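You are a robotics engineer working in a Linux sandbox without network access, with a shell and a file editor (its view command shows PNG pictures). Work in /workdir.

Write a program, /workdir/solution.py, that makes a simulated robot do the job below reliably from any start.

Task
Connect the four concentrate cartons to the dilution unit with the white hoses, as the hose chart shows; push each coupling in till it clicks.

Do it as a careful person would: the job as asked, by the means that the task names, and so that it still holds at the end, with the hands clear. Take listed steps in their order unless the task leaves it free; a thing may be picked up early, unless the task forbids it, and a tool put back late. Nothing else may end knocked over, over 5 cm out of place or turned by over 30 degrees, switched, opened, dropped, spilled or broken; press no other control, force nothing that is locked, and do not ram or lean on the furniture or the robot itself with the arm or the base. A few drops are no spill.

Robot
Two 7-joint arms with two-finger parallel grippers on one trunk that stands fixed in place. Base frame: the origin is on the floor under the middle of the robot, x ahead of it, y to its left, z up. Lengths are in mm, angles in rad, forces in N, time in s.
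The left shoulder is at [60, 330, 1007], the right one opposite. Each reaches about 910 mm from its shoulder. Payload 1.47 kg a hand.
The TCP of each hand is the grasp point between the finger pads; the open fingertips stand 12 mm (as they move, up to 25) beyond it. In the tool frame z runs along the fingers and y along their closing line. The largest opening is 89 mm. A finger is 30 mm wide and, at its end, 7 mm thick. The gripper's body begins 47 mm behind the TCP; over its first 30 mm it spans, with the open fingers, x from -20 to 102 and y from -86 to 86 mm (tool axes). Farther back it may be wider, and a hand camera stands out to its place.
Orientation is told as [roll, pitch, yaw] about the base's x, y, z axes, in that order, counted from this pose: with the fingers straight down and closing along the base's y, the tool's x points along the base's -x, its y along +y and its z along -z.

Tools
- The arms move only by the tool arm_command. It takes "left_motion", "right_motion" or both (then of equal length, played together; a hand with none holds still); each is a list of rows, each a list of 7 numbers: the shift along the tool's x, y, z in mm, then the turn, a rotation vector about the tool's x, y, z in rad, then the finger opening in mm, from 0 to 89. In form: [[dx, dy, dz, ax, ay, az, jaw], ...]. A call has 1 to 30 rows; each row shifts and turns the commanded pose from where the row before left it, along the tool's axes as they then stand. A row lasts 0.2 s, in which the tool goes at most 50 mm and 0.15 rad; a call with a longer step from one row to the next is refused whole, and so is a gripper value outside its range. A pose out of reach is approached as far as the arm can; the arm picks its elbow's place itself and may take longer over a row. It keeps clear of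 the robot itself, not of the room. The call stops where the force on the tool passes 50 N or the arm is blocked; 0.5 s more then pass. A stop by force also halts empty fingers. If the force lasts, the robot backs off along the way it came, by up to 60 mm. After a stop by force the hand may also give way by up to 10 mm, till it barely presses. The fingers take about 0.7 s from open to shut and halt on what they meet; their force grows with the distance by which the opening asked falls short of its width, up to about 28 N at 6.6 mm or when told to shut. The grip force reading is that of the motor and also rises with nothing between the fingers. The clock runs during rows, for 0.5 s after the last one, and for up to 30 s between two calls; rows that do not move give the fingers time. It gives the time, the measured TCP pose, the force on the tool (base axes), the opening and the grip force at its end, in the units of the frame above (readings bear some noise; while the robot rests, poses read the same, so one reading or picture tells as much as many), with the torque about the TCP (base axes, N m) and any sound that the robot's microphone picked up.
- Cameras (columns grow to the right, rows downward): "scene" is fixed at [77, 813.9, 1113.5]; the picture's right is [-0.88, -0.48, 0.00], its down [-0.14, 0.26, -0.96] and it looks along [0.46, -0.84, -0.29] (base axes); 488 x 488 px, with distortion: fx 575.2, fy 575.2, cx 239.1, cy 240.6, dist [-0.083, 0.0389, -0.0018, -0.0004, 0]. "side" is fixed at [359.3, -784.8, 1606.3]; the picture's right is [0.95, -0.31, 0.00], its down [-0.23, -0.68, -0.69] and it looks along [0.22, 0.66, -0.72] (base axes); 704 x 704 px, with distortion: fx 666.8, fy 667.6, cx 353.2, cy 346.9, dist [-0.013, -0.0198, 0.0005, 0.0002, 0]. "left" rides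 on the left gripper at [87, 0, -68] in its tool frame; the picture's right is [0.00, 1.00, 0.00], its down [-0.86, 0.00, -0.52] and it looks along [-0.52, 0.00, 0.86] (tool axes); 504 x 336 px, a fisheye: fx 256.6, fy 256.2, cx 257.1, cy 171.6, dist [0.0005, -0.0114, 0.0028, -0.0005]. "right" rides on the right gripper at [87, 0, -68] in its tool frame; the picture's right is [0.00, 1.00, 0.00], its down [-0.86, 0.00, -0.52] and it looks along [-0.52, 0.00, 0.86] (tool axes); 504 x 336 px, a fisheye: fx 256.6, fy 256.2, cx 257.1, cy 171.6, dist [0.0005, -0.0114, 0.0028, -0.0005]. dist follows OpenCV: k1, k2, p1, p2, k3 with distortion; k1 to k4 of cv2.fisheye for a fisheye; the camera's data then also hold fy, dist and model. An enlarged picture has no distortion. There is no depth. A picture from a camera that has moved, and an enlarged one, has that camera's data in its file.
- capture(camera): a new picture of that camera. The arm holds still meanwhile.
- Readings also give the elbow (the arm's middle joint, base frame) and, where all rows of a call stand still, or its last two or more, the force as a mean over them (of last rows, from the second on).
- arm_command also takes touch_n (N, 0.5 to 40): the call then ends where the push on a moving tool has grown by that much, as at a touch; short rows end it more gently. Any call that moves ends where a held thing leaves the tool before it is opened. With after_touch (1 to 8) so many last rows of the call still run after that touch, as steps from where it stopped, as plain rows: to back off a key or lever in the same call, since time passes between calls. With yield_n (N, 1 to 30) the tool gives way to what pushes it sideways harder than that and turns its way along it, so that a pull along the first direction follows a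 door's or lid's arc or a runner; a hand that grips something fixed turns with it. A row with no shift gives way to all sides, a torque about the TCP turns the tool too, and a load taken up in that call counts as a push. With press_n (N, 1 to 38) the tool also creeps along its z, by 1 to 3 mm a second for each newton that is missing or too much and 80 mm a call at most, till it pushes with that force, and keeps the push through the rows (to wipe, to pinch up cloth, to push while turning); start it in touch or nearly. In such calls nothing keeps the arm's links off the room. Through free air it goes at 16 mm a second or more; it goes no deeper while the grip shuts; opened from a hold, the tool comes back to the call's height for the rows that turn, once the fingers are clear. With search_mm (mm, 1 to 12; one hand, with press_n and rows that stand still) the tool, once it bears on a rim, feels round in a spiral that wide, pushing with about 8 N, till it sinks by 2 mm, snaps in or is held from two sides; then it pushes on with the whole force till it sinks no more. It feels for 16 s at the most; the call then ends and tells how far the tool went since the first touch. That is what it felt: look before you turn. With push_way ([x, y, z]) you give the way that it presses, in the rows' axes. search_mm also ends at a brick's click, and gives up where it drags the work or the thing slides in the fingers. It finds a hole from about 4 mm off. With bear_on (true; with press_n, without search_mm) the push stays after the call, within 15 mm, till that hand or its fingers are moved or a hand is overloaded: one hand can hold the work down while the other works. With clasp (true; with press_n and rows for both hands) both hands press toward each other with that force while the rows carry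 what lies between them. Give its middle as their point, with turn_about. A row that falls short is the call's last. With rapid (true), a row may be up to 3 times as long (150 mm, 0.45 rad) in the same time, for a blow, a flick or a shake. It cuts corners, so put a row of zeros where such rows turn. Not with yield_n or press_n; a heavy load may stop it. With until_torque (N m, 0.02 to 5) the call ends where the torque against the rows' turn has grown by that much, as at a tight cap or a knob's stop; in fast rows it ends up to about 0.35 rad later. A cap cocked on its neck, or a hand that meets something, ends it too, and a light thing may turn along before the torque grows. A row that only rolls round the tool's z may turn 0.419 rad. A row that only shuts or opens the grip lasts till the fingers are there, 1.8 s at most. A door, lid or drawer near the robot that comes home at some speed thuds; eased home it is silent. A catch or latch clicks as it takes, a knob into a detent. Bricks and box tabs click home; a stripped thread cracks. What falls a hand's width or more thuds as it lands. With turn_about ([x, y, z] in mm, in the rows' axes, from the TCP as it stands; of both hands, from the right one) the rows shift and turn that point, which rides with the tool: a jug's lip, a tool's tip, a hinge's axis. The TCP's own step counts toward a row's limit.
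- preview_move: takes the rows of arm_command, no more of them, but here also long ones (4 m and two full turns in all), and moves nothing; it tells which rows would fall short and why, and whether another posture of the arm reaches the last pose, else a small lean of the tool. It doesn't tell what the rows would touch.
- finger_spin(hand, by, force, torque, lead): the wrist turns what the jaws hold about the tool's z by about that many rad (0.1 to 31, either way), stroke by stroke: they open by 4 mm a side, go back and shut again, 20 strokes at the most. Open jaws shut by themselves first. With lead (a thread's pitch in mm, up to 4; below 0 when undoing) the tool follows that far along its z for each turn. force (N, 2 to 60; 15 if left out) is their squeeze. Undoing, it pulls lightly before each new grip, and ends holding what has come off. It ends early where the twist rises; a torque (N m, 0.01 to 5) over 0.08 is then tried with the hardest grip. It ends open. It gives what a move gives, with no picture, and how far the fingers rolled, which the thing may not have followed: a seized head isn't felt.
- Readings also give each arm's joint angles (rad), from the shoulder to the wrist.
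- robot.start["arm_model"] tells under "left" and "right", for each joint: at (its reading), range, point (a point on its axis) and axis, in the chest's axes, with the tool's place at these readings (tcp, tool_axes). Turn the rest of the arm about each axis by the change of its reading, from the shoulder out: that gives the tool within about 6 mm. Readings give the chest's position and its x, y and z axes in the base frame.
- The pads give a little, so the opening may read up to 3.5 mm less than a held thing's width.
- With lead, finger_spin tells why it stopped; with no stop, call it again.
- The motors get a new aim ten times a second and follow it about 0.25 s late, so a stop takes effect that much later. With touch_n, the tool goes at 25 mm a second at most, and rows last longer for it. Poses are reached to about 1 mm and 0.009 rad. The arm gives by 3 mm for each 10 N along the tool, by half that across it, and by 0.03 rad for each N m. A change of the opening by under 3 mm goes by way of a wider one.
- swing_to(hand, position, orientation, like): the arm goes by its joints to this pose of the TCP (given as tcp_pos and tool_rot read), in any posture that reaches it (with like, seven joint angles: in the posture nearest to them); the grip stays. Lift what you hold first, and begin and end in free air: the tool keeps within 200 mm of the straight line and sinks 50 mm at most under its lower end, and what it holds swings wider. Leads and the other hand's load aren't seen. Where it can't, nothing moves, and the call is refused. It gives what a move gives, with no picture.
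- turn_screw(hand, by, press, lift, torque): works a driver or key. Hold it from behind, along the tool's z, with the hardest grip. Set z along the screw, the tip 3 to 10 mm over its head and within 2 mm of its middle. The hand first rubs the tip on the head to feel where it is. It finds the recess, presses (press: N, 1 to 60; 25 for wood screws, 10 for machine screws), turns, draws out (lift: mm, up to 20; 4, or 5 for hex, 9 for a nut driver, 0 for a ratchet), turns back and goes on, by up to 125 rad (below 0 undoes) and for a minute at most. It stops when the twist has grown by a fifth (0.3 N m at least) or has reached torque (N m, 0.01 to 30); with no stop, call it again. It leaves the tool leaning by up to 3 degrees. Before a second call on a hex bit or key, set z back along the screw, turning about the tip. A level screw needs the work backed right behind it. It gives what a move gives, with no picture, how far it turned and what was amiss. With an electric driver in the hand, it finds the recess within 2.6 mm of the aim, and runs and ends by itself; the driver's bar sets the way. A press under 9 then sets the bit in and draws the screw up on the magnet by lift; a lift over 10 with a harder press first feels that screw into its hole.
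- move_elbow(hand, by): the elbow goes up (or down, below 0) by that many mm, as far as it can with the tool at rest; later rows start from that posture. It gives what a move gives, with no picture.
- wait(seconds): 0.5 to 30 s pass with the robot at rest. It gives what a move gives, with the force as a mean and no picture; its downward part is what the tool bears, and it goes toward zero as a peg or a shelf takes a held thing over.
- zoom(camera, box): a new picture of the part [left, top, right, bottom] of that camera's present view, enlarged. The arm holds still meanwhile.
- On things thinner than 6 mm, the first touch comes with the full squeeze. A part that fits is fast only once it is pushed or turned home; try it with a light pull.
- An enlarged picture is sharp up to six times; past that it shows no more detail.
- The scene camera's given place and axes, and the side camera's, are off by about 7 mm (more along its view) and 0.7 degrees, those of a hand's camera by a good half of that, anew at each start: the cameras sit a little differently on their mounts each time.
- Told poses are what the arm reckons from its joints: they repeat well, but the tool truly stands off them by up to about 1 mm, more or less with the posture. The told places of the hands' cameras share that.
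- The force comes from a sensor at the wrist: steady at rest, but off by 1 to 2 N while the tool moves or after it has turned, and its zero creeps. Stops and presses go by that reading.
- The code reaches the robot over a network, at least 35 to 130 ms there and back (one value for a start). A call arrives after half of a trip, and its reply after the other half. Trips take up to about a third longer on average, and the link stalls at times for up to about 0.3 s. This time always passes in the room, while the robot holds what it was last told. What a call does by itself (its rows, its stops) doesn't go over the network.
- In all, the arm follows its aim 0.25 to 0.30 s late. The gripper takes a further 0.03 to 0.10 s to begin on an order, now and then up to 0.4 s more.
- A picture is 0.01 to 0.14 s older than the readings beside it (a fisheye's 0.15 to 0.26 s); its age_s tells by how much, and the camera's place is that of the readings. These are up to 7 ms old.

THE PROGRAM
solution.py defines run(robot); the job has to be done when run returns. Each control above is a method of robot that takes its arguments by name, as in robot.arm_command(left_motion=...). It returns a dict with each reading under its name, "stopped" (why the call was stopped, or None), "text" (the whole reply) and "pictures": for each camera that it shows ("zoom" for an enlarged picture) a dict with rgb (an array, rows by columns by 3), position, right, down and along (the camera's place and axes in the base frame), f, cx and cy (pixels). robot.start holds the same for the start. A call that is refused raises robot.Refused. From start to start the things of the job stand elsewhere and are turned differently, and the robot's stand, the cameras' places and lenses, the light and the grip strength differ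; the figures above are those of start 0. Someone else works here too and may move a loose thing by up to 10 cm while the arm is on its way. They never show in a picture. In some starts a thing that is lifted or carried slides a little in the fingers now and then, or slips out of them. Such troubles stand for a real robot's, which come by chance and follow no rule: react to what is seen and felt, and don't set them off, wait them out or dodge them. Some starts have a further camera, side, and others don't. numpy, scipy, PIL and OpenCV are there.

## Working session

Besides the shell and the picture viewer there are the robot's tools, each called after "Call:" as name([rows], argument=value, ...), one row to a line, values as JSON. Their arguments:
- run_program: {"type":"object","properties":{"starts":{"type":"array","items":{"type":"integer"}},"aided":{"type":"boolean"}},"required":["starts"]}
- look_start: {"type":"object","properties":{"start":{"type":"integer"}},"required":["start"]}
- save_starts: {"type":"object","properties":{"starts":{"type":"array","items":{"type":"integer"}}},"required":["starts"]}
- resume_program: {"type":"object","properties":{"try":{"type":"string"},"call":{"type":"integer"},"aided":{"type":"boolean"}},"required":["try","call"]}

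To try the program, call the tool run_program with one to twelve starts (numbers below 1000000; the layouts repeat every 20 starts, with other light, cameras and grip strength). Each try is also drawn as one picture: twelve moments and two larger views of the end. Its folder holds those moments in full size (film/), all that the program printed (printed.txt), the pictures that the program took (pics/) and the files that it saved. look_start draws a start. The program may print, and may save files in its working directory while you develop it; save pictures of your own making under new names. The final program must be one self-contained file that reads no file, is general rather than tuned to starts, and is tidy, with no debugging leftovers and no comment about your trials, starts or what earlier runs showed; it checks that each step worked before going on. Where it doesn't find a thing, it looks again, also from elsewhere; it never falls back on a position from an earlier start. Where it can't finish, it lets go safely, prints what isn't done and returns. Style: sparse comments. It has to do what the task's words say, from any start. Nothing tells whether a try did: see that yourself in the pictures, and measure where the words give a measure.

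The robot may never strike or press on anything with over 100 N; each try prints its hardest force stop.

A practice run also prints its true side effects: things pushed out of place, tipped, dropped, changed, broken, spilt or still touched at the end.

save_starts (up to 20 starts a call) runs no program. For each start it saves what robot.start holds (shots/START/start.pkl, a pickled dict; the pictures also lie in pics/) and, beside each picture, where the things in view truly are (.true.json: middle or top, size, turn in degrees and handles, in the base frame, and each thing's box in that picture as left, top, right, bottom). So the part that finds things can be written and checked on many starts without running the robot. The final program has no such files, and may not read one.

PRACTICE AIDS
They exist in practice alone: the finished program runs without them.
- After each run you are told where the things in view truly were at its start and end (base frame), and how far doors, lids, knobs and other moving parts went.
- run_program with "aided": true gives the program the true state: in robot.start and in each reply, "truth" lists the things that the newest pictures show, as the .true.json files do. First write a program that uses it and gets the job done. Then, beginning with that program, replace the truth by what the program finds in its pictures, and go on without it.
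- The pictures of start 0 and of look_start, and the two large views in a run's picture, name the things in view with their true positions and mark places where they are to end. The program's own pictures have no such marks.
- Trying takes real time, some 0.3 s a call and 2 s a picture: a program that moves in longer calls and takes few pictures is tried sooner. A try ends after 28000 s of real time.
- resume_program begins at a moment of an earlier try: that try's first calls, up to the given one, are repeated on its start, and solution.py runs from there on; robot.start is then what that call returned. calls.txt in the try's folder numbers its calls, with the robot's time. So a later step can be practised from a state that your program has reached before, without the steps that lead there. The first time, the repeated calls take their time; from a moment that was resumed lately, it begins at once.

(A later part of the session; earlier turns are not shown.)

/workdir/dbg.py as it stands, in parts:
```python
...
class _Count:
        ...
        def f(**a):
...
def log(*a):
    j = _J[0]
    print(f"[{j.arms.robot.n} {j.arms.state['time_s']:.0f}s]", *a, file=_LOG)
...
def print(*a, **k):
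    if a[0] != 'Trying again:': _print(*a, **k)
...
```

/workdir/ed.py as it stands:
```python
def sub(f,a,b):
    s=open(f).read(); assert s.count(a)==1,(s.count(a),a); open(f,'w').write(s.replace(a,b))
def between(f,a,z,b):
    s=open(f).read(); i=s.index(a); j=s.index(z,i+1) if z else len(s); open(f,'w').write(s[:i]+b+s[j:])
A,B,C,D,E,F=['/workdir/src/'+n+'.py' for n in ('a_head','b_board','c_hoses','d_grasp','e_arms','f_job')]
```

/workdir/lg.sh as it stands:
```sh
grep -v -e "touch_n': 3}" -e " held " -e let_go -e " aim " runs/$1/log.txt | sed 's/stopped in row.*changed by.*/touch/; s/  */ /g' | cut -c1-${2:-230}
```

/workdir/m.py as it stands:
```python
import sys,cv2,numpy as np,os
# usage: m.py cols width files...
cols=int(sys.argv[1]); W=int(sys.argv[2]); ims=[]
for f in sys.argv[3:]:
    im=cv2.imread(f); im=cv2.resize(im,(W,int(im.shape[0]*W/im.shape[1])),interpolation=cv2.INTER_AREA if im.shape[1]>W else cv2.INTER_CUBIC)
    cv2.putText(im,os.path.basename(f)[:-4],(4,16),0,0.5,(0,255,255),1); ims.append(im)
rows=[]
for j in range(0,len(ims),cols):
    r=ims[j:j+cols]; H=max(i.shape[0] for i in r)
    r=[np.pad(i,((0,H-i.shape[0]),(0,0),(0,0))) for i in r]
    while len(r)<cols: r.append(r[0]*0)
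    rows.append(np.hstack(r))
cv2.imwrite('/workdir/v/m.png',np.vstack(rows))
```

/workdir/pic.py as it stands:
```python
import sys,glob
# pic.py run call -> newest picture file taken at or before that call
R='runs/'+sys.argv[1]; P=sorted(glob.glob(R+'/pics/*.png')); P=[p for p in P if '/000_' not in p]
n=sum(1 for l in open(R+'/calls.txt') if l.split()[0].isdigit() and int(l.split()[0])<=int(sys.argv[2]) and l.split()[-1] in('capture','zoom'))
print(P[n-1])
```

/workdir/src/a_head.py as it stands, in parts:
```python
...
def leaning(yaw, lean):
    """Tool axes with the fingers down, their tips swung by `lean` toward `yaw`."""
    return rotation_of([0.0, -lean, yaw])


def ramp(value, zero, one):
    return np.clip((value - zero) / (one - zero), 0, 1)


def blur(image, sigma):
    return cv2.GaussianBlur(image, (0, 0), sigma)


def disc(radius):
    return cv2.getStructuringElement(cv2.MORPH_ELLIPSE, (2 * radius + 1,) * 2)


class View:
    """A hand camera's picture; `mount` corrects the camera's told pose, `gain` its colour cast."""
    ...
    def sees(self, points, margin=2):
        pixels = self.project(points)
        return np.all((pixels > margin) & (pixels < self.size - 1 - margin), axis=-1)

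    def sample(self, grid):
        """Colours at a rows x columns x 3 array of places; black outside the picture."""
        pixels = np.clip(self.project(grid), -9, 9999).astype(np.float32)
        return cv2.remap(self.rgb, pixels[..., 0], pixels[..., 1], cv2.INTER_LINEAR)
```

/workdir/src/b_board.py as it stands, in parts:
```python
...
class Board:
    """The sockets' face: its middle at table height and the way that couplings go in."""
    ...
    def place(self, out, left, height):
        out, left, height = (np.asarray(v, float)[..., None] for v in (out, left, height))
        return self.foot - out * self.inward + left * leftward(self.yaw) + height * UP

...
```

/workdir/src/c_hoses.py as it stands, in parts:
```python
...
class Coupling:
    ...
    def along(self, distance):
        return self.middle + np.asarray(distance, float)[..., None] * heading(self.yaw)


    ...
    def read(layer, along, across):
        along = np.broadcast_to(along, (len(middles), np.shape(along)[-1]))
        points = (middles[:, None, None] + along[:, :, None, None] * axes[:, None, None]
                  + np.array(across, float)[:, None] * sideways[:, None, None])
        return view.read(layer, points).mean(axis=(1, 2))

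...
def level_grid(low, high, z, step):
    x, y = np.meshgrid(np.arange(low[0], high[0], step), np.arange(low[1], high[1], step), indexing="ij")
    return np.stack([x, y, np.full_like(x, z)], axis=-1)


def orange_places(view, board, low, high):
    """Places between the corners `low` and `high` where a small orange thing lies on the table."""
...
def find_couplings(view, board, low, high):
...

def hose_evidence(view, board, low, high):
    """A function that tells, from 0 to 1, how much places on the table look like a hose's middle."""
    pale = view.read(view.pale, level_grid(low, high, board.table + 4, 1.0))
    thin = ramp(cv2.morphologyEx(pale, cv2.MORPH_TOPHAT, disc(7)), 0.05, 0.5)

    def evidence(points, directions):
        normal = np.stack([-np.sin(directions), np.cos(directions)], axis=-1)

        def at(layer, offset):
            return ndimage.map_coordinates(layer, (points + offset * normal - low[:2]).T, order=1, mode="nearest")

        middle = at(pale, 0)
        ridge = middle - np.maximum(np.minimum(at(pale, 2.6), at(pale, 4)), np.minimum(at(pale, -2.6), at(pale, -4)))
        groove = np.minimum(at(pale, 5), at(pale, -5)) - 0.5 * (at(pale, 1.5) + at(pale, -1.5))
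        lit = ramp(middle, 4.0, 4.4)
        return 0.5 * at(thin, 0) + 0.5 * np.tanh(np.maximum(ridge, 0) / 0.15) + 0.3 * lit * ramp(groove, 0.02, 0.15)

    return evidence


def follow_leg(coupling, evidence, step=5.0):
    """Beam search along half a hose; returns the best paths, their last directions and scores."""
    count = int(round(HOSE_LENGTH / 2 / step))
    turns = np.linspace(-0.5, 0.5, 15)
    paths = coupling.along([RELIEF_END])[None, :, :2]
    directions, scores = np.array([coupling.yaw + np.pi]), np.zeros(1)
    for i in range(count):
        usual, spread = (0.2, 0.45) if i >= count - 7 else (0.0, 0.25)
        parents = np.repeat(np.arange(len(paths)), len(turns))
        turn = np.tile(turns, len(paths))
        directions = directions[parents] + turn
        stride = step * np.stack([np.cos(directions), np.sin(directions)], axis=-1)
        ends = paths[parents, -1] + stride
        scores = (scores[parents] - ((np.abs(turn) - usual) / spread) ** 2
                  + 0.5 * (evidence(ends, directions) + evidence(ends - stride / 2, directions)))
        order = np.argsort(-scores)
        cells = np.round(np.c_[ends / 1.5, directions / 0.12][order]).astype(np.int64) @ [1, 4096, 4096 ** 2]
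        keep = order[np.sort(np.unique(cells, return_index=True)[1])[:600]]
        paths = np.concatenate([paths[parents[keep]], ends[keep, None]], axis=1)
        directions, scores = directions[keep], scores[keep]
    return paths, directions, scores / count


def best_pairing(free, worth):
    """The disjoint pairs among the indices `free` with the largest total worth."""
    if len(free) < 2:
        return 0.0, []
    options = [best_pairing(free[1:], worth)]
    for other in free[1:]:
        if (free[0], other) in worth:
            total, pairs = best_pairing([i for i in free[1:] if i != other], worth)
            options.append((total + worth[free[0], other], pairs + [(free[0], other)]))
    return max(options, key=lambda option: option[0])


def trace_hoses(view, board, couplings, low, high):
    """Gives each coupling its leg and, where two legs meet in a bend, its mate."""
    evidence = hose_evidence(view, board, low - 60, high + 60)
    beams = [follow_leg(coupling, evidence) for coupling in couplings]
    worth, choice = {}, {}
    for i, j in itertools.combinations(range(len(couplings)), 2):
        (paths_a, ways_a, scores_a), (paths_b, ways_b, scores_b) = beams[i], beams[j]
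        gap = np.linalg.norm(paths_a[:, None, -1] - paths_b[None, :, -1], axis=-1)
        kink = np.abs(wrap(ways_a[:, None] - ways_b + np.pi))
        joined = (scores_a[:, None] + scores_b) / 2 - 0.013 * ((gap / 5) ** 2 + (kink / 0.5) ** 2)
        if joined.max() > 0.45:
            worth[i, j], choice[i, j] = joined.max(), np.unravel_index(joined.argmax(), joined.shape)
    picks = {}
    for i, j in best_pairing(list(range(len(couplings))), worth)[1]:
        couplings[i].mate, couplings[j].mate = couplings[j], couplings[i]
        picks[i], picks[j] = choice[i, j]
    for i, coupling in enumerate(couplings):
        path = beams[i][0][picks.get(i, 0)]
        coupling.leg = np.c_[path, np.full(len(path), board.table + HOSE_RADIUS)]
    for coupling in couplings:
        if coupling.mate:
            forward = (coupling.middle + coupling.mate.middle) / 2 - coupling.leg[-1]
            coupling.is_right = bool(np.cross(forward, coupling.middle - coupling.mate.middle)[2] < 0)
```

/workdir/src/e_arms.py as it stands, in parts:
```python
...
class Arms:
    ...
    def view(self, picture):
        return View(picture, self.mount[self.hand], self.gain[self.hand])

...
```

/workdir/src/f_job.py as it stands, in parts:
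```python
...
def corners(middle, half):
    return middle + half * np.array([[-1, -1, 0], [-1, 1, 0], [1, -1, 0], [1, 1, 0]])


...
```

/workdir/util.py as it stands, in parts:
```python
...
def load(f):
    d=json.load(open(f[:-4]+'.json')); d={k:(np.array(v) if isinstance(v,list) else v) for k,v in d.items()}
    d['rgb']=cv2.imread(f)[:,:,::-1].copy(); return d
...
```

View /workdir/v/m.png

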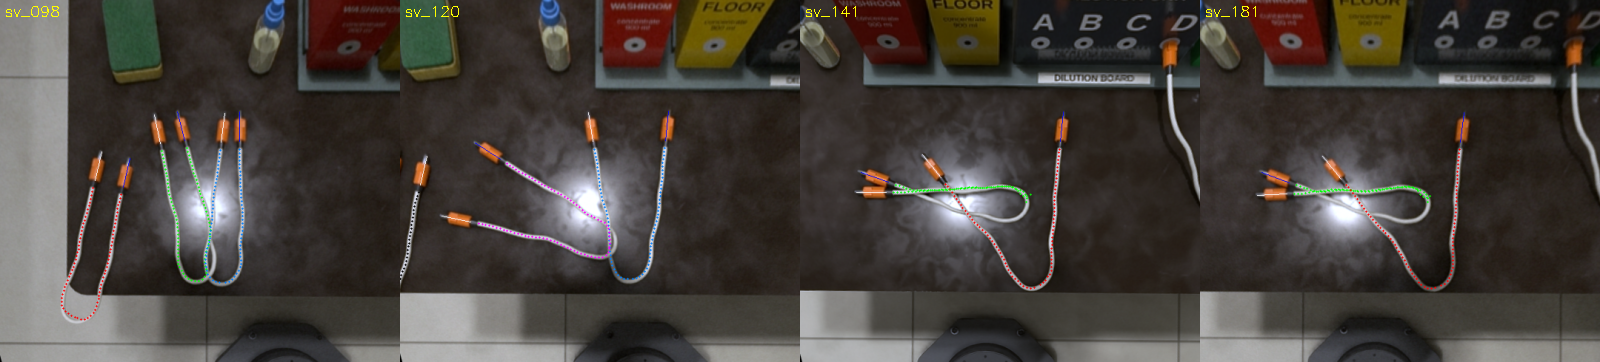

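```bash
cd /workdir && R=015_start3; python m.py 3 640 $(python pic.py $R 97) $(python pic.py $R 119) $(python pic.py $R 140) $(python pic.py 015_start5 358) $(python pic.py 015_start5 602) $(python pic.py 015_start5 619)
```

```text
(no output)
```

View /workdir/v/m.png

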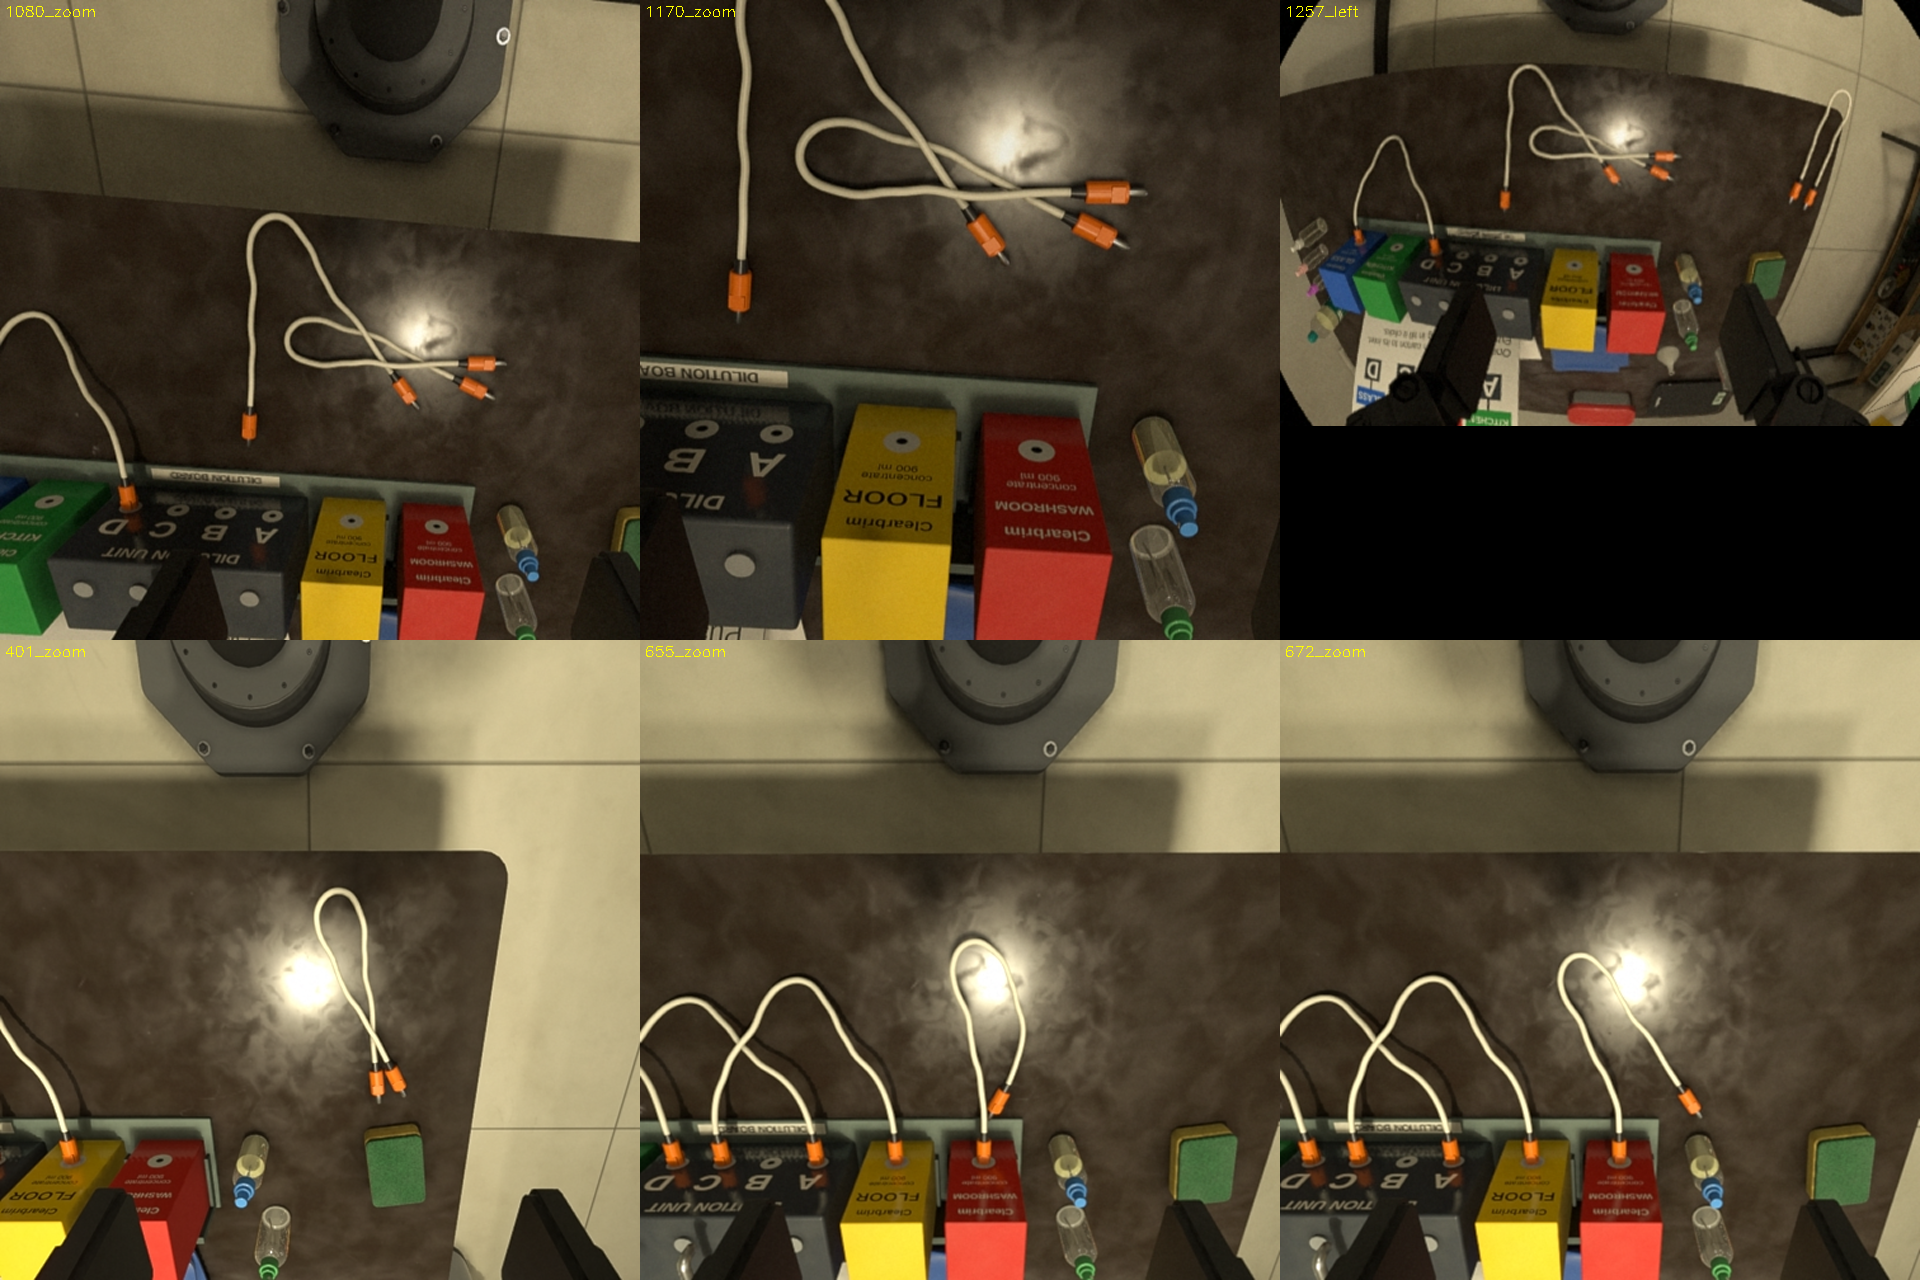

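```bash
cd /workdir && cat kin.py | head -60; cat util.py | head -40; python - <<'E'
import pickle,numpy as np
s=pickle.load(open('shots/3/start.pkl','rb'))
for h in('left','right'):
    m=s['arm_model'][h]
    print(h,[ (j['range']) for j in m['joints']] if 'joints' in m else m)
    print(s[h+'_joint angles'],s[h+'_tcp_pos'],s[h+'_tool_rot'])
E
grep -n "joint" runs/015_start3/calls.txt | head -3; sed -n 138,145p runs/015_start3/calls.txt
```

```text
import pickle,numpy as np
from scipy.spatial.transform import Rotation as Ro
from scipy.optimize import least_squares
M=pickle.load(open('/workdir/shots/0/start.pkl','rb'))['arm_model']
def fk(h,q):
    m=M[h]; R=np.eye(3); t=np.zeros(3)
    for a,p,ax,qq in zip(m['at'],m['point'],m['axis'],q):
        Q=Ro.from_rotvec(np.array(ax)*(qq-a)).as_matrix(); p=np.array(p)
        t=t+R@(p-Q@p); R=R@Q
    return R@m['tcp']+t+[0,0,1007],R@np.array(m['tool_axes']).T
def ik(h,p,R,q0=None):
    q0=np.array(M[h]['at'] if q0 is None else q0)
    def f(q):
        P,Q=fk(h,q); return np.r_[P-p,300*Ro.from_matrix(Q.T@R).as_rotvec(),.01*(q-q0),3*q[2]]
    r=least_squares(f,q0); return r.x,np.linalg.norm(r.fun[:6])
import json,numpy as np,cv2
from base import *
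def load(f):
    d=json.load(open(f[:-4]+'.json')); d={k:(np.array(v) if isinstance(v,list) else v) for k,v in d.items()}
    d['rgb']=cv2.imread(f)[:,:,::-1].copy(); return d
def rays(pic,uv):
    uv=np.asarray(uv,float); a=(uv[...,0]-pic['cx'])/pic['f']; b=(uv[...,1]-pic['cy'])/pic.get('fy',pic['f']); c=np.ones_like(a)
    if pic.get('model')=='fisheye':
        td=np.hypot(a,b)+1e-9; t=td.copy(); k=pic['dist']
        for _ in range(6): t=td/(1+k[0]*t**2+k[1]*t**4+k[2]*t**6+k[3]*t**8)
        a,b,c=a*np.sin(t)/td,b*np.sin(t)/td,np.cos(t)
    d=a[...,None]*pic['right']+b[...,None]*pic['down']+c[...,None]*pic['along']
    return d/np.linalg.norm(d,axis=-1,keepdims=True)
def hit(pic,uv,ax,val):
    d=rays(pic,uv); return pic['position']+d*((val-pic['position'][ax])/d[...,ax])[...,None]
def warp(pic,P):
    uv=project(pic,P).astype(np.float32); return cv2.remap(pic['rgb'],uv[...,0],uv[...,1],cv2.INTER_CUBIC)
def save(im,n='m'): cv2.imwrite(f'/workdir/v/{n}.png',im[:,:,::-1] if im.ndim==3 else im)
np.set_printoptions(precision=2,suppress=True,linewidth=200)
left {'at': [-1.20707, -0.63984, 0.83828, 2.08043, 0.4585, 1.52646, 2.64016], 'range': [[-3.05433, 3.05433], [-2.02458, 2.05949], [-3.05433, 3.05433], [-0.05236, 3.15905], [-3.05433, 3.05433], [-1.65806, 3.10669], [-3.05433, 3.05433]], 'point': [[60.0, 330.0, 0.0], [60.0, 330.0, 0.0], [-2.2, 166.5, 235.0], [44.3, 178.9, 256.0], [363.7, 314.2, 310.7], [363.7, 314.2, 310.7], [430.4, 350.9, 213.8]], 'axis': [[0.0, 0.0, -1.0], [-0.9346, 0.3557, 0.0], [0.2124, 0.558, -0.8022], [-0.4129, 0.7953, 0.4439], [-0.8767, -0.4791, 0.0428], [-0.4795, 0.8776, 0.0018], [-0.0005, -0.0023, 1.0]], 'slides': [False, False, False, False, False, False, False], 'tcp': [430.5, 351.3, 64.0], 'tool_axes': [[-1.0, 0.0015, -0.0005], [0.0015, 1.0, 0.0023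], [0.0005, 0.0023, -1.0]]}
[-1.208, -0.641, 0.838, 2.08, 0.459, 1.527, 2.641] [430.6, 351.0, 1070.8] [0.002, 0.0, -0.002]
right {'at': [0.46251, 0.07295, 0.17261, 1.55509, -0.01065, 1.51617, -2.5021], 'range': [[-3.05433, 3.05433], [-2.02458, 2.05949], [-3.05433, 3.05433], [-0.05236, 3.15905], [-3.05433, 3.05433], [-1.65806, 3.10669], [-3.05433, 3.05433]], 'point': [[60.0, -330.0, 0.0], [60.0, -330.0, 0.0], [79.1, -320.5, 292.2], [121.2, -289.4, 288.5], [400.5, -84.6, 346.6], [400.5, -84.6, 346.6], [461.5, -39.5, 249.5]], 'axis': [[0.0, 0.0, 1.0], [-0.4463, 0.8949, 0.0], [0.0652, 0.0325, 0.9973], [-0.5929, 0.8052, 0.0125], [0.8036, 0.5926, -0.0561], [-0.5934, 0.8049, 0.0018], [-0.0023, 0.0006, -1.0]], 'slides': [False, False, False, False, False, False, False], 'tcp': [461.1, -39.4, 99.7], 'tool_axes': [[-1.0, 0.0042, 0.0023], [0.0042, 1.0, 0.0006], [-0.0023, 0.0006, -1.0]]}
[0.463, 0.073, 0.173, 1.555, -0.01, 1.517, -2.503] [461.1, -39.8, 1106.6] [0.0, 0.002, -0.005]
138 217.8 s swing_to
139 217.9 s capture
140 218.0 s zoom
141 218.1 s zoom
142 220.6 s preview_move
143 220.7 s preview_move
144 223.8 s arm_command
145 225.1 s swing_to
```

```bash
cd /workdir && cat > pic.py <<'E'
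import sys,glob,os
def pic(run,call):
    R='runs/'+run; P=sorted(glob.glob(R+'/pics/*.png'),key=lambda p:int(os.path.basename(p).split('_')[0])); P=[p for p in P if '/000_' not in p]
    n=sum(1 for l in open(R+'/calls.txt') if l.split()[0].isdigit() and int(l.split()[0])<=int(call) and l.split()[-1] in('capture','zoom'))
    return P[n-1]
if __name__=='__main__': print(pic(*sys.argv[1:]))
E
cat > off.py <<'E'
# offline replay of surveys
import glob,re,pickle,json,cv2,numpy as np,time,sys,types
from pic import pic
S=types.ModuleType('S'); sys.modules['S']=S
exec(''.join(open(f).read() for f in sorted(glob.glob('/workdir/src/*.py'))),S.__dict__)
def load(f):
    d=json.load(open(f[:-4]+'.json')); d['rgb']=cv2.imread(f)[:,:,::-1].copy(); return d
def state(run):
    d,b,a=pickle.load(open(glob.glob(f'runs/{run}/state_*.pkl')[0],'rb')); return S.Board(*b),a
def surveys(run):
    return [(int(m[1]),m[2],float(m[3]),l.count('(')) for l in open(f'runs/{run}/log.txt') if (m:=re.match(r'\[(\d+) \d+s\]\s+survey (\w) (-?\d+)',l))]
def draw(view,board,C,low,high):
    im = view.sample(S.level_grid(low, high, board.table + 4, 1.)[:490, :540]).clip(0, 255).astype(np.uint8)
    for k, c in enumerate(C):
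        col = [(255,0,0),(0,255,0),(0,128,255),(255,0,255),(0,255,255),(255,255,0),(0,0,255),(128,0,255)][min(k, C.index(c.mate)) % 8] if c.mate in C else (0, 0, 0)
        for p in c.leg: cv2.circle(im, tuple(int(round(x)) for x in (p - low)[1::-1]), 1, col, -1)
        cv2.line(im, *[tuple(int(round(x)) for x in (p - low)[1::-1]) for p in c.along([-15, 25])], (0, 0, 255) if c.is_right else (255, 255, 255), 1)
    return im[::-1, ::-1, ::-1].copy()
def get(run,call):
    board,a=state(run); _,h,left,_=[s for s in surveys(run) if s[0]==call][0]; h={'l':'left','r':'right'}[h]
    wide,near=[S.View(load(pic(run,c)),a['mount'][h],a['gain'][h]) for c in (call-1,call)]
    region=S.corners(board.place(155,left,0),np.array([245,270,0]))
    pl=S.orange_places(wide,board,region[0],region[-1])
    return wide,board,S.find_couplings(near,board,pl.min(0)-45,pl.max(0)+45),region[0],region[-1]
if __name__=='__main__':
    ims=[]
    for s in sys.argv[1:]:
        run,call=s.split(':'); a=get(run,int(call)); t=time.time(); S.trace_hoses(*a); print(s,round(time.time()-t,1))
        im=draw(*a)[70:440]; cv2.putText(im,s,(3,14),0,.5,(0,255,255)); ims.append(im)
    while len(ims)%3: ims.append(ims[0]*0)
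    cv2.imwrite('v/m.png',np.vstack([np.hstack(ims[i:i+3]) for i in range(0,len(ims),3)]))
E
python off.py 015_start5:359 015_start5:530 015_start3:141 015_start3:98 015_start3:120 015_start5:548
python - <<'E'
import pickle,numpy as np
for i in range(20):
    s=pickle.load(open(f'/workdir/shots/{i}/start.pkl','rb'))
    print(i,s['chest position'],np.round(s['left_joint angles'],1),np.round(s['right_joint angles'],1))
E
./lg.sh 015_start17 | head -40 | cut -c1-220
```

```text
015_start5:359 1.2
015_start5:530 1.0
015_start3:141 2.3
015_start3:98 3.5
015_start3:120 3.5
015_start5:548 1.0
0 [0.1, -0.1, 1007.0] [ 1.2 -0.7 -0.6  2.1 -0.4  1.7 -2.5] [ 0.8 -0.2  0.1  1.8  0.   1.6 -2.3]
1 [0.1, -0.0, 1006.9] [ 1.5 -0.7 -0.8  1.9 -0.5  1.8 -2.4] [ 1.  -0.2 -0.5  2.  -0.1  1.4 -2.6]
2 [0.0, -0.2, 1006.9] [ 1.4 -0.9 -0.7  2.1 -0.5  1.8 -2.4] [ 0.5 -0.1  0.1  1.9  0.   1.3 -2.6]
3 [0.0, 0.2, 1007.0] [-1.2 -0.6  0.8  2.1  0.5  1.5  2.6] [ 0.5  0.1  0.2  1.6 -0.   1.5 -2.5]
4 [0.0, -0.2, 1007.0] [-0.5 -0.2  0.1  2.   0.   1.4  2.8] [ 0.7 -0.   0.1  1.6  0.   1.6 -2.4]
5 [0.1, -0.1, 1007.0] [ 1.2 -0.4 -0.8  2.  -0.3  1.4 -2.7] [ 1.  -0.4 -0.4  2.1 -0.2  1.5 -2.4]
6 [0.1, 0.1, 1007.1] [ 1.1 -0.6 -0.9  2.1 -0.4  1.4 -2.8] [ 1.  -0.2 -0.5  2.  -0.1  1.3 -2.6]
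7 [-0.0, 0.0, 1007.1] [ 1.1 -0.5 -0.4  2.1 -0.2  1.6 -2.4] [ 0.8 -0.3 -0.2  1.9 -0.   1.5 -2.5]
8 [-0.1, -0.0, 1006.9] [ 0.9 -0.5 -0.5  2.1 -0.2  1.4 -2.6] [ 0.6 -0.1  0.1  1.8  0.   1.4 -2.4]
9 [-0.1, -0.0, 1007.1] [-0.5 -0.3  0.2  2.   0.1  1.4  2.9] [ 0.5  0.2  0.2  1.6 -0.   1.4 -2.4]
10 [-0.0, 0.0, 1007.2] [ 1.1 -0.8 -0.6  2.2 -0.4  1.7 -2.5] [ 0.6 -0.2  0.1  1.9  0.   1.4 -2.4]
11 [-0.0, 0.0, 1007.1] [ 1.4 -0.6 -0.8  2.1 -0.4  1.5 -2.4] [ 1.  -0.4 -0.3  2.1 -0.1  1.4 -2.4]
12 [-0.1, -0.1, 1007.1] [ 1.2 -0.7 -0.4  2.1 -0.3  1.7 -2.4] [ 0.6 -0.2  0.1  1.8  0.   1.6 -2.5]
13 [0.2, 0.1, 1007.0] [ 0.9 -0.6 -0.5  2.1 -0.3  1.6 -2.7] [ 0.5 -0.2  0.1  1.8  0.   1.5 -2.5]
14 [0.1, 0.2, 1007.0] [ 0.7 -0.4 -0.3  2.1 -0.1  1.4 -2.7] [ 1.  -0.5 -0.4  2.1 -0.2  1.5 -2.4]
15 [-0.0, -0.1, 1007.0] [ 1.4 -0.8 -0.8  2.  -0.5  1.8 -2.4] [ 1.  -0.3 -0.3  2.  -0.1  1.4 -2.4]
16 [-0.0, -0.0, 1007.1] [ 1.1 -0.5 -0.4  2.1 -0.2  1.6 -2.4] [ 1.  -0.5 -0.4  2.1 -0.2  1.5 -2.4]
17 [0.1, -0.0, 1007.1] [ 1.4 -0.4 -0.8  2.  -0.3  1.4 -2.5] [ 1.1 -0.5 -0.4  2.1 -0.2  1.5 -2.4]
18 [-0.2, 0.1, 1007.0] [ 1.5 -0.6 -0.9  2.2 -0.5  1.5 -2.4] [ 0.8 -0.2 -0.2  1.8 -0.   1.6 -2.5]
19 [0.1, 0.2, 1007.0] [ 1.1 -0.5 -0.4  2.1 -0.2  1.6 -2.4] [ 1.  -0.4 -0.3  1.9 -0.1  1.6 -2.4]
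[17 24s] calib [ 605.9 -359.1 730.3] 0.007 [ 1.8 -5.2 -1.7 2.5 8.7 1.3]
[27 36s] REACH arm_command rm can: row 1 (row 1: joint 1 at its end (1 is at the shoulder); short by 5.0 mm and 0.017 rad)
[31 42s] calib [ 605.3 -363.6 730. ] 0.006 [ -1.7 0.6 0.2 3.2 4.4 -14.5]
[31 42s] STEP (5,) []
[36 45s] survey l 440 (75,302,-0° 0.87 R) (74,341,-1° 0.87 L) (130,406,5° 0.77 R) (-2,417,9° 0.86 R) (132,445,3° 0.73 L) (3,456,8° 0.87 L) (128,533,2° 0.88 R) (130,572,2° 0.88 L)
[36 45s] shift [(-120, 14.0)]
[40 54s] pick r (75,302,-0° 0.87 R) 8.0 [6.5 6.5] 
[51 75s] STEP (5,) []
[56 81s] survey r -31 (81,-114,-0° 0.86 R) (164,61,57° 0.80 L)
[58 81s] shift [(-10, 14.0)]
[105 107s] pick r (164,61,57° 0.80 L) 8.0 [6.5 6.5] back
[117 126s] STEP (5,) []
[121 130s] survey r -30 (76,-93,27° 0.85 R) (148,-1,58° 0.84 L)
[121 130s] shift [(-120, 14.0)]
[184 165s] !! shift Trouble('no hand can take hold of the hose')
[184 165s] STEP (5,) []
[189 168s] survey r -30 (76,-92,27° 0.84 R) (149,-0,57° 0.74 L)
[189 168s] shift [(-120, 14.0)]
[252 202s] !! shift Trouble('no hand can take hold of the hose')
[252 202s] STEP (5,) []
[257 205s] survey r -30 (76,-93,27° 0.86 R) (148,-1,56° 0.86 L)
[257 205s] shift [(-120, 14.0)]
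[267 211s] pick r (76,-93,27° 0.86 R) 45.5 [6.5 6.5] 
[280 231s] STEP (5,) []
[285 236s] survey r -31 (88,-110,9° 0.83 R) (139,-3,40° 0.78 L)
[287 236s] shift [(-10, 14.0)]
[298 244s] pick r (139,-3,40° 0.78 L) 45.5 [6.5 6.5] 
[310 262s] STEP (5,) []
[315 266s] survey r -30 (90,-103,-13° 0.83 R) (87,0,12° 0.75 L)
[316 266s] plug 5
[316 266s] pick r (87,0,12° 0.75 L) 8.0 [6.5 6.5] 
[324 278s] ring -0.4
[328 283s] cmd r {'touch_n': 17} [ 25.5 -79.1 74.9] F [6.6, 0.2, -5.0] w 14.7 snap touch
[330 288s] STEP (5, 7) [5]
[335 292s] survey r -83
[339 294s] survey r -83 (52,-117,-4° 0.65 ?)
[340 294s] plug 7
[340 294s] pick r (52,-117,-4° 0.65 ?) 8.0 [6.5 6.5] 
[348 307s] ring -1.7
[350 309s] cmd r {'touch_n': 17} [ 26.2 -263.9 75.5] F [-0.2, 0.2, -0.4] w 14.7 snap touch
```

View /workdir/v/m.png

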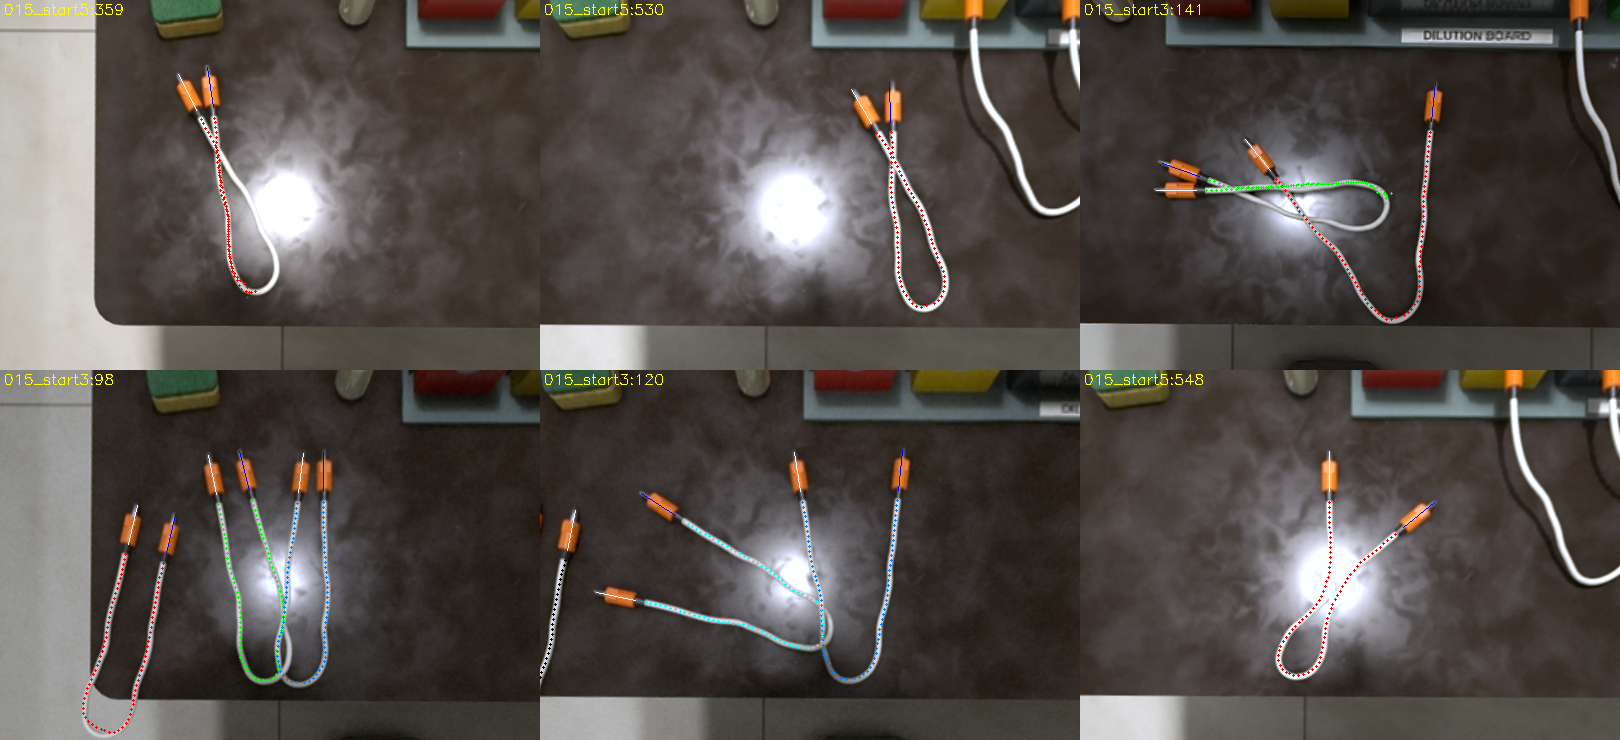

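```bash
cd /workdir && cp -r src src_015 && cat > p1.py <<'E'
from ed import *
# ---- tracing
sub(C,'''def hose_evidence(view, board, low, high):
    """A function that tells, from 0 to 1, how much places on the table look like a hose's middle."""
    pale = view.read(view.pale, level_grid(low, high, board.table + 4, 1.0))
''','''def table_map(views, board, low, high):
    """Log brightness of the table in 1 mm cells; later views stand in where the first has glare."""
    grid = level_grid(low, high, board.table + 4, 1.0)
    pale = views[0].read(views[0].pale, grid)
    for view in views[1:]:
        other = view.read(view.pale, grid)
        ground, other_ground = (blur(cv2.morphologyEx(layer, cv2.MORPH_OPEN, disc(10)), 6) for layer in (pale, other))
        pale += (other - pale) * ramp(ground - other_ground, 0.25, 0.4) * view.sees(grid)
    return pale


def hose_evidence(views, board, low, high):
    """A function that tells, from 0 to 1, how much places on the table look like a hose's middle."""
    pale = table_map(views, board, low, high)
''')
sub(C,"def follow_leg(coupling, evidence, step=5.0):","def follow_leg(coupling, evidence, taken=np.zeros((0, 2)), step=5.0):")
sub(C,'''        scores = (scores[parents] - ((np.abs(turn) - usual) / spread) ** 2
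                  + 0.5 * (evidence(ends, directions) + evidence(ends - stride / 2, directions)))
''','''        share = np.where(cKDTree(taken).query(ends)[0] < 3.7, 0.15, 0.5)
        scores = (scores[parents] - ((np.abs(turn) - usual) / spread) ** 2
                  + share * (evidence(ends, directions) + evidence(ends - stride / 2, directions)))
''')
sub(C,'''def best_pairing(''','''def follow_legs(couplings, evidence):
    """Of two legs that run along one strand, the one with the better other way has to take that."""
    beams = [follow_leg(coupling, evidence) for coupling in couplings]
    for pair in itertools.combinations(range(len(beams)), 2):
        paths = [beams[i][0][0] for i in pair]
        if np.sum(cKDTree(paths[0]).query(paths[1])[0] < 3) > 7:
            detours = {i: follow_leg(couplings[i], evidence, taken) for i, taken in zip(pair, paths[::-1])}
            loser = max(pair, key=lambda i: detours[i][2][0] - beams[i][2][0])
            beams[loser] = detours[loser]
    return beams


def best_pairing(''')
sub(C,"def trace_hoses(view, ","def trace_hoses(views, ")
sub(C,'''    evidence = hose_evidence(view, board, low - 60, high + 60)
    beams = [follow_leg(coupling, evidence) for coupling in couplings]
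    worth''','''    beams = follow_legs(couplings, hose_evidence(views, board, low - 60, high + 60))
    worth''')
E
python p1.py; sed -i 's/S.trace_hoses(\*a)/S.trace_hoses([a[0]],*a[1:])/' off.py; python off.py 015_start5:359 015_start5:530 015_start3:141 015_start3:98 015_start3:120 015_start5:548
python - <<'E'
import sys; sys.path.insert(0,'/workdir')
from off import *
b,_=state('015_start5'); print(b)
def d(p,ax,side=-1):
    w=p-247*ax[:,2]-[60,330*side,1007]; return np.hypot(np.hypot(w[0],w[1])-76,w[2])
for z in (28,103): print(d(b.place(86,499,z),S.leaning(b.yaw+.14,.2)), d(b.place(146,492,z),S.leaning(b.yaw+.14,0)),d(b.place(186,485,z),S.leaning(b.yaw+.14,0)))
for i in range(20):
    T=json.load(open(glob.glob(f'shots/{i}/pics/*scene.true.json')[0]))
    if i==0: print(str(T)[:700])
E
```

```text
015_start5:359 1.9
015_start5:530 0.9
015_start3:141 3.7
015_start3:98 3.9
015_start3:120 4.2
015_start5:548 1.3
Board(foot=array([ 703.59988823, -306.08869664,  730.11869161]), yaw=np.float64(-0.007735262903199855))
652.2978867830267 644.2303212824047 611.9655793336249
655.8176602925704 648.3637178317671 616.3154014221452
{'time_s': 0.0, 'things': [{'name': 'white suction hose', 'centre': [380.0, 335.0, 733.0], 'corners': [[302.0, 315.0, 732.0], [478.0, 324.0, 737.0], [474.0, 363.0, 737.0], [300.0, 349.0, 731.0]], 'top_z': 737.0, 'box': [128, 378, 284, 439]}, {'name': 'orange hose coupling', 'centre': [498.0, 365.0, 737.0], 'size': [15.0, 15.0, 51.0], 'yaw': -85.0, 'tilt': 90, 'foot_top_z': [730.0, 745.0], 'box': [94, 383, 132, 400]}, {'name': 'orange hose coupling', 'centre': [501.0, 326.0, 737.0], 'size': [15.0, 15.0, 51.0], 'yaw': -85.0, 'tilt': 90, 'foot_top_z': [730.0, 745.0], 'box': [112, 367, 149, 385]}, {'name': 'white suction hose', 'centre': [476.0, 239.0,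 737.0], 'corners': [[403.0, 195.0, 735.0], 
```

View /workdir/v/m.png

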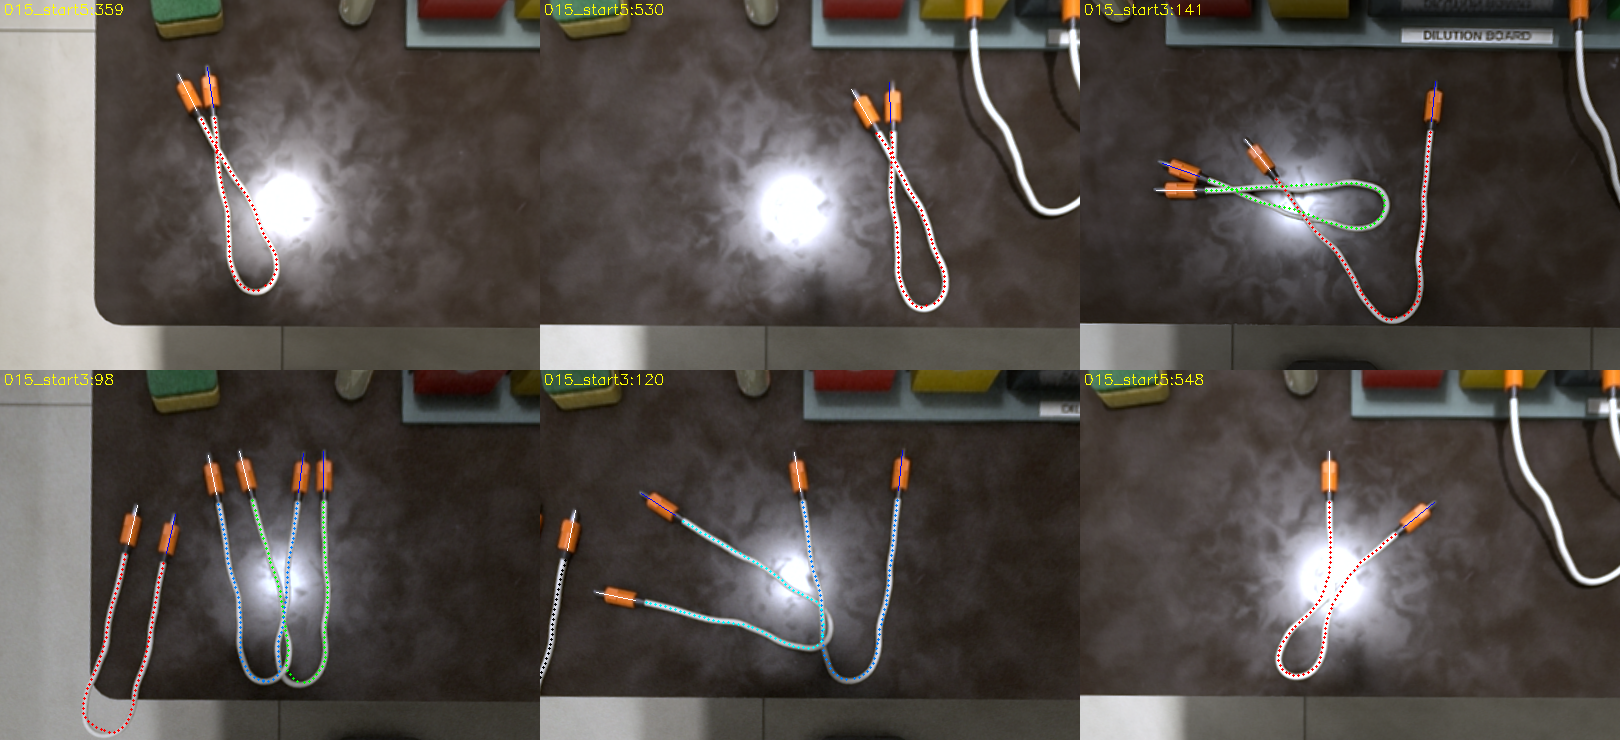

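```bash
cd /workdir && cat > p1.py <<'E'
from ed import *
sub(C,"follow_leg(couplings[i], evidence, taken) for","follow_leg(couplings[i], evidence, taken[:-6]) for")
E
python p1.py; python off.py 015_start5:359 015_start3:141 015_start3:98 015_start17:36 015_start5:36 015_start18:36 2>&1 | tail -3; grep survey runs/015_start{5,18}/log.txt | grep " 440" | cut -c1-60
```

```text
    board,a=state(run); _,h,left,_=[s for s in surveys(run) if s[0]==call][0]; h={'l':'left','r':'right'}[h]
                                   ~~~~~~~~~~~~~~~~~~~~~~~~~~~~~~~~~~~~~~~^^^
IndexError: list index out of range
runs/015_start5/log.txt:[35 46s]   survey l 440 (95,309,-2° 
runs/015_start5/log.txt:[180 231s]   survey l 440 (4,418,-6°
runs/015_start5/log.txt:[278 377s]   survey l 440 (74,499,8°
runs/015_start5/log.txt:[359 511s]   survey l 440 (74,499,8°
runs/015_start5/log.txt:[373 532s]   survey l 440 (74,500,8°
runs/015_start5/log.txt:[390 558s]   survey l 440 (73,500,8°
runs/015_start5/log.txt:[406 577s]   survey l 440 (73,501,8°
runs/015_start5/log.txt:[421 601s]   survey l 440 (73,501,9°
runs/015_start5/log.txt:[437 621s]   survey l 440 (73,502,8°
runs/015_start5/log.txt:[452 639s]   survey l 440 (73,502,8°
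runs/015_start5/log.txt:[466 662s]   survey l 440 (72,502,8°
runs/015_start5/log.txt:[481 680s]   survey l 440 (72,502,8°
runs/015_start5/log.txt:[496 698s]   survey l 440 (72,505,10
runs/015_start5/log.txt:[511 720s]   survey l 440 (72,505,10
runs/015_start18/log.txt:[37 49s]   survey l 440 (71,328,-22
runs/015_start18/log.txt:[97 143s]   survey l 440 (110,447,5
runs/015_start18/log.txt:[158 234s]   survey l 440 (55,484,-
runs/015_start18/log.txt:[214 318s]   survey l 440 (39,561,-
```

```bash
cd /workdir && python off.py 015_start5:359 015_start3:141 015_start3:98 015_start17:36 015_start5:35 015_start18:37 $(for s in 7 10 12; do echo 015_start$s:$(grep -m1 survey runs/015_start$s/log.txt | sed 's/\[\([0-9]*\) .*/\1/'); done) | tail -3
```

```text
015_start7:35 10.0
015_start10:35 6.1
015_start12:35 6.3
```

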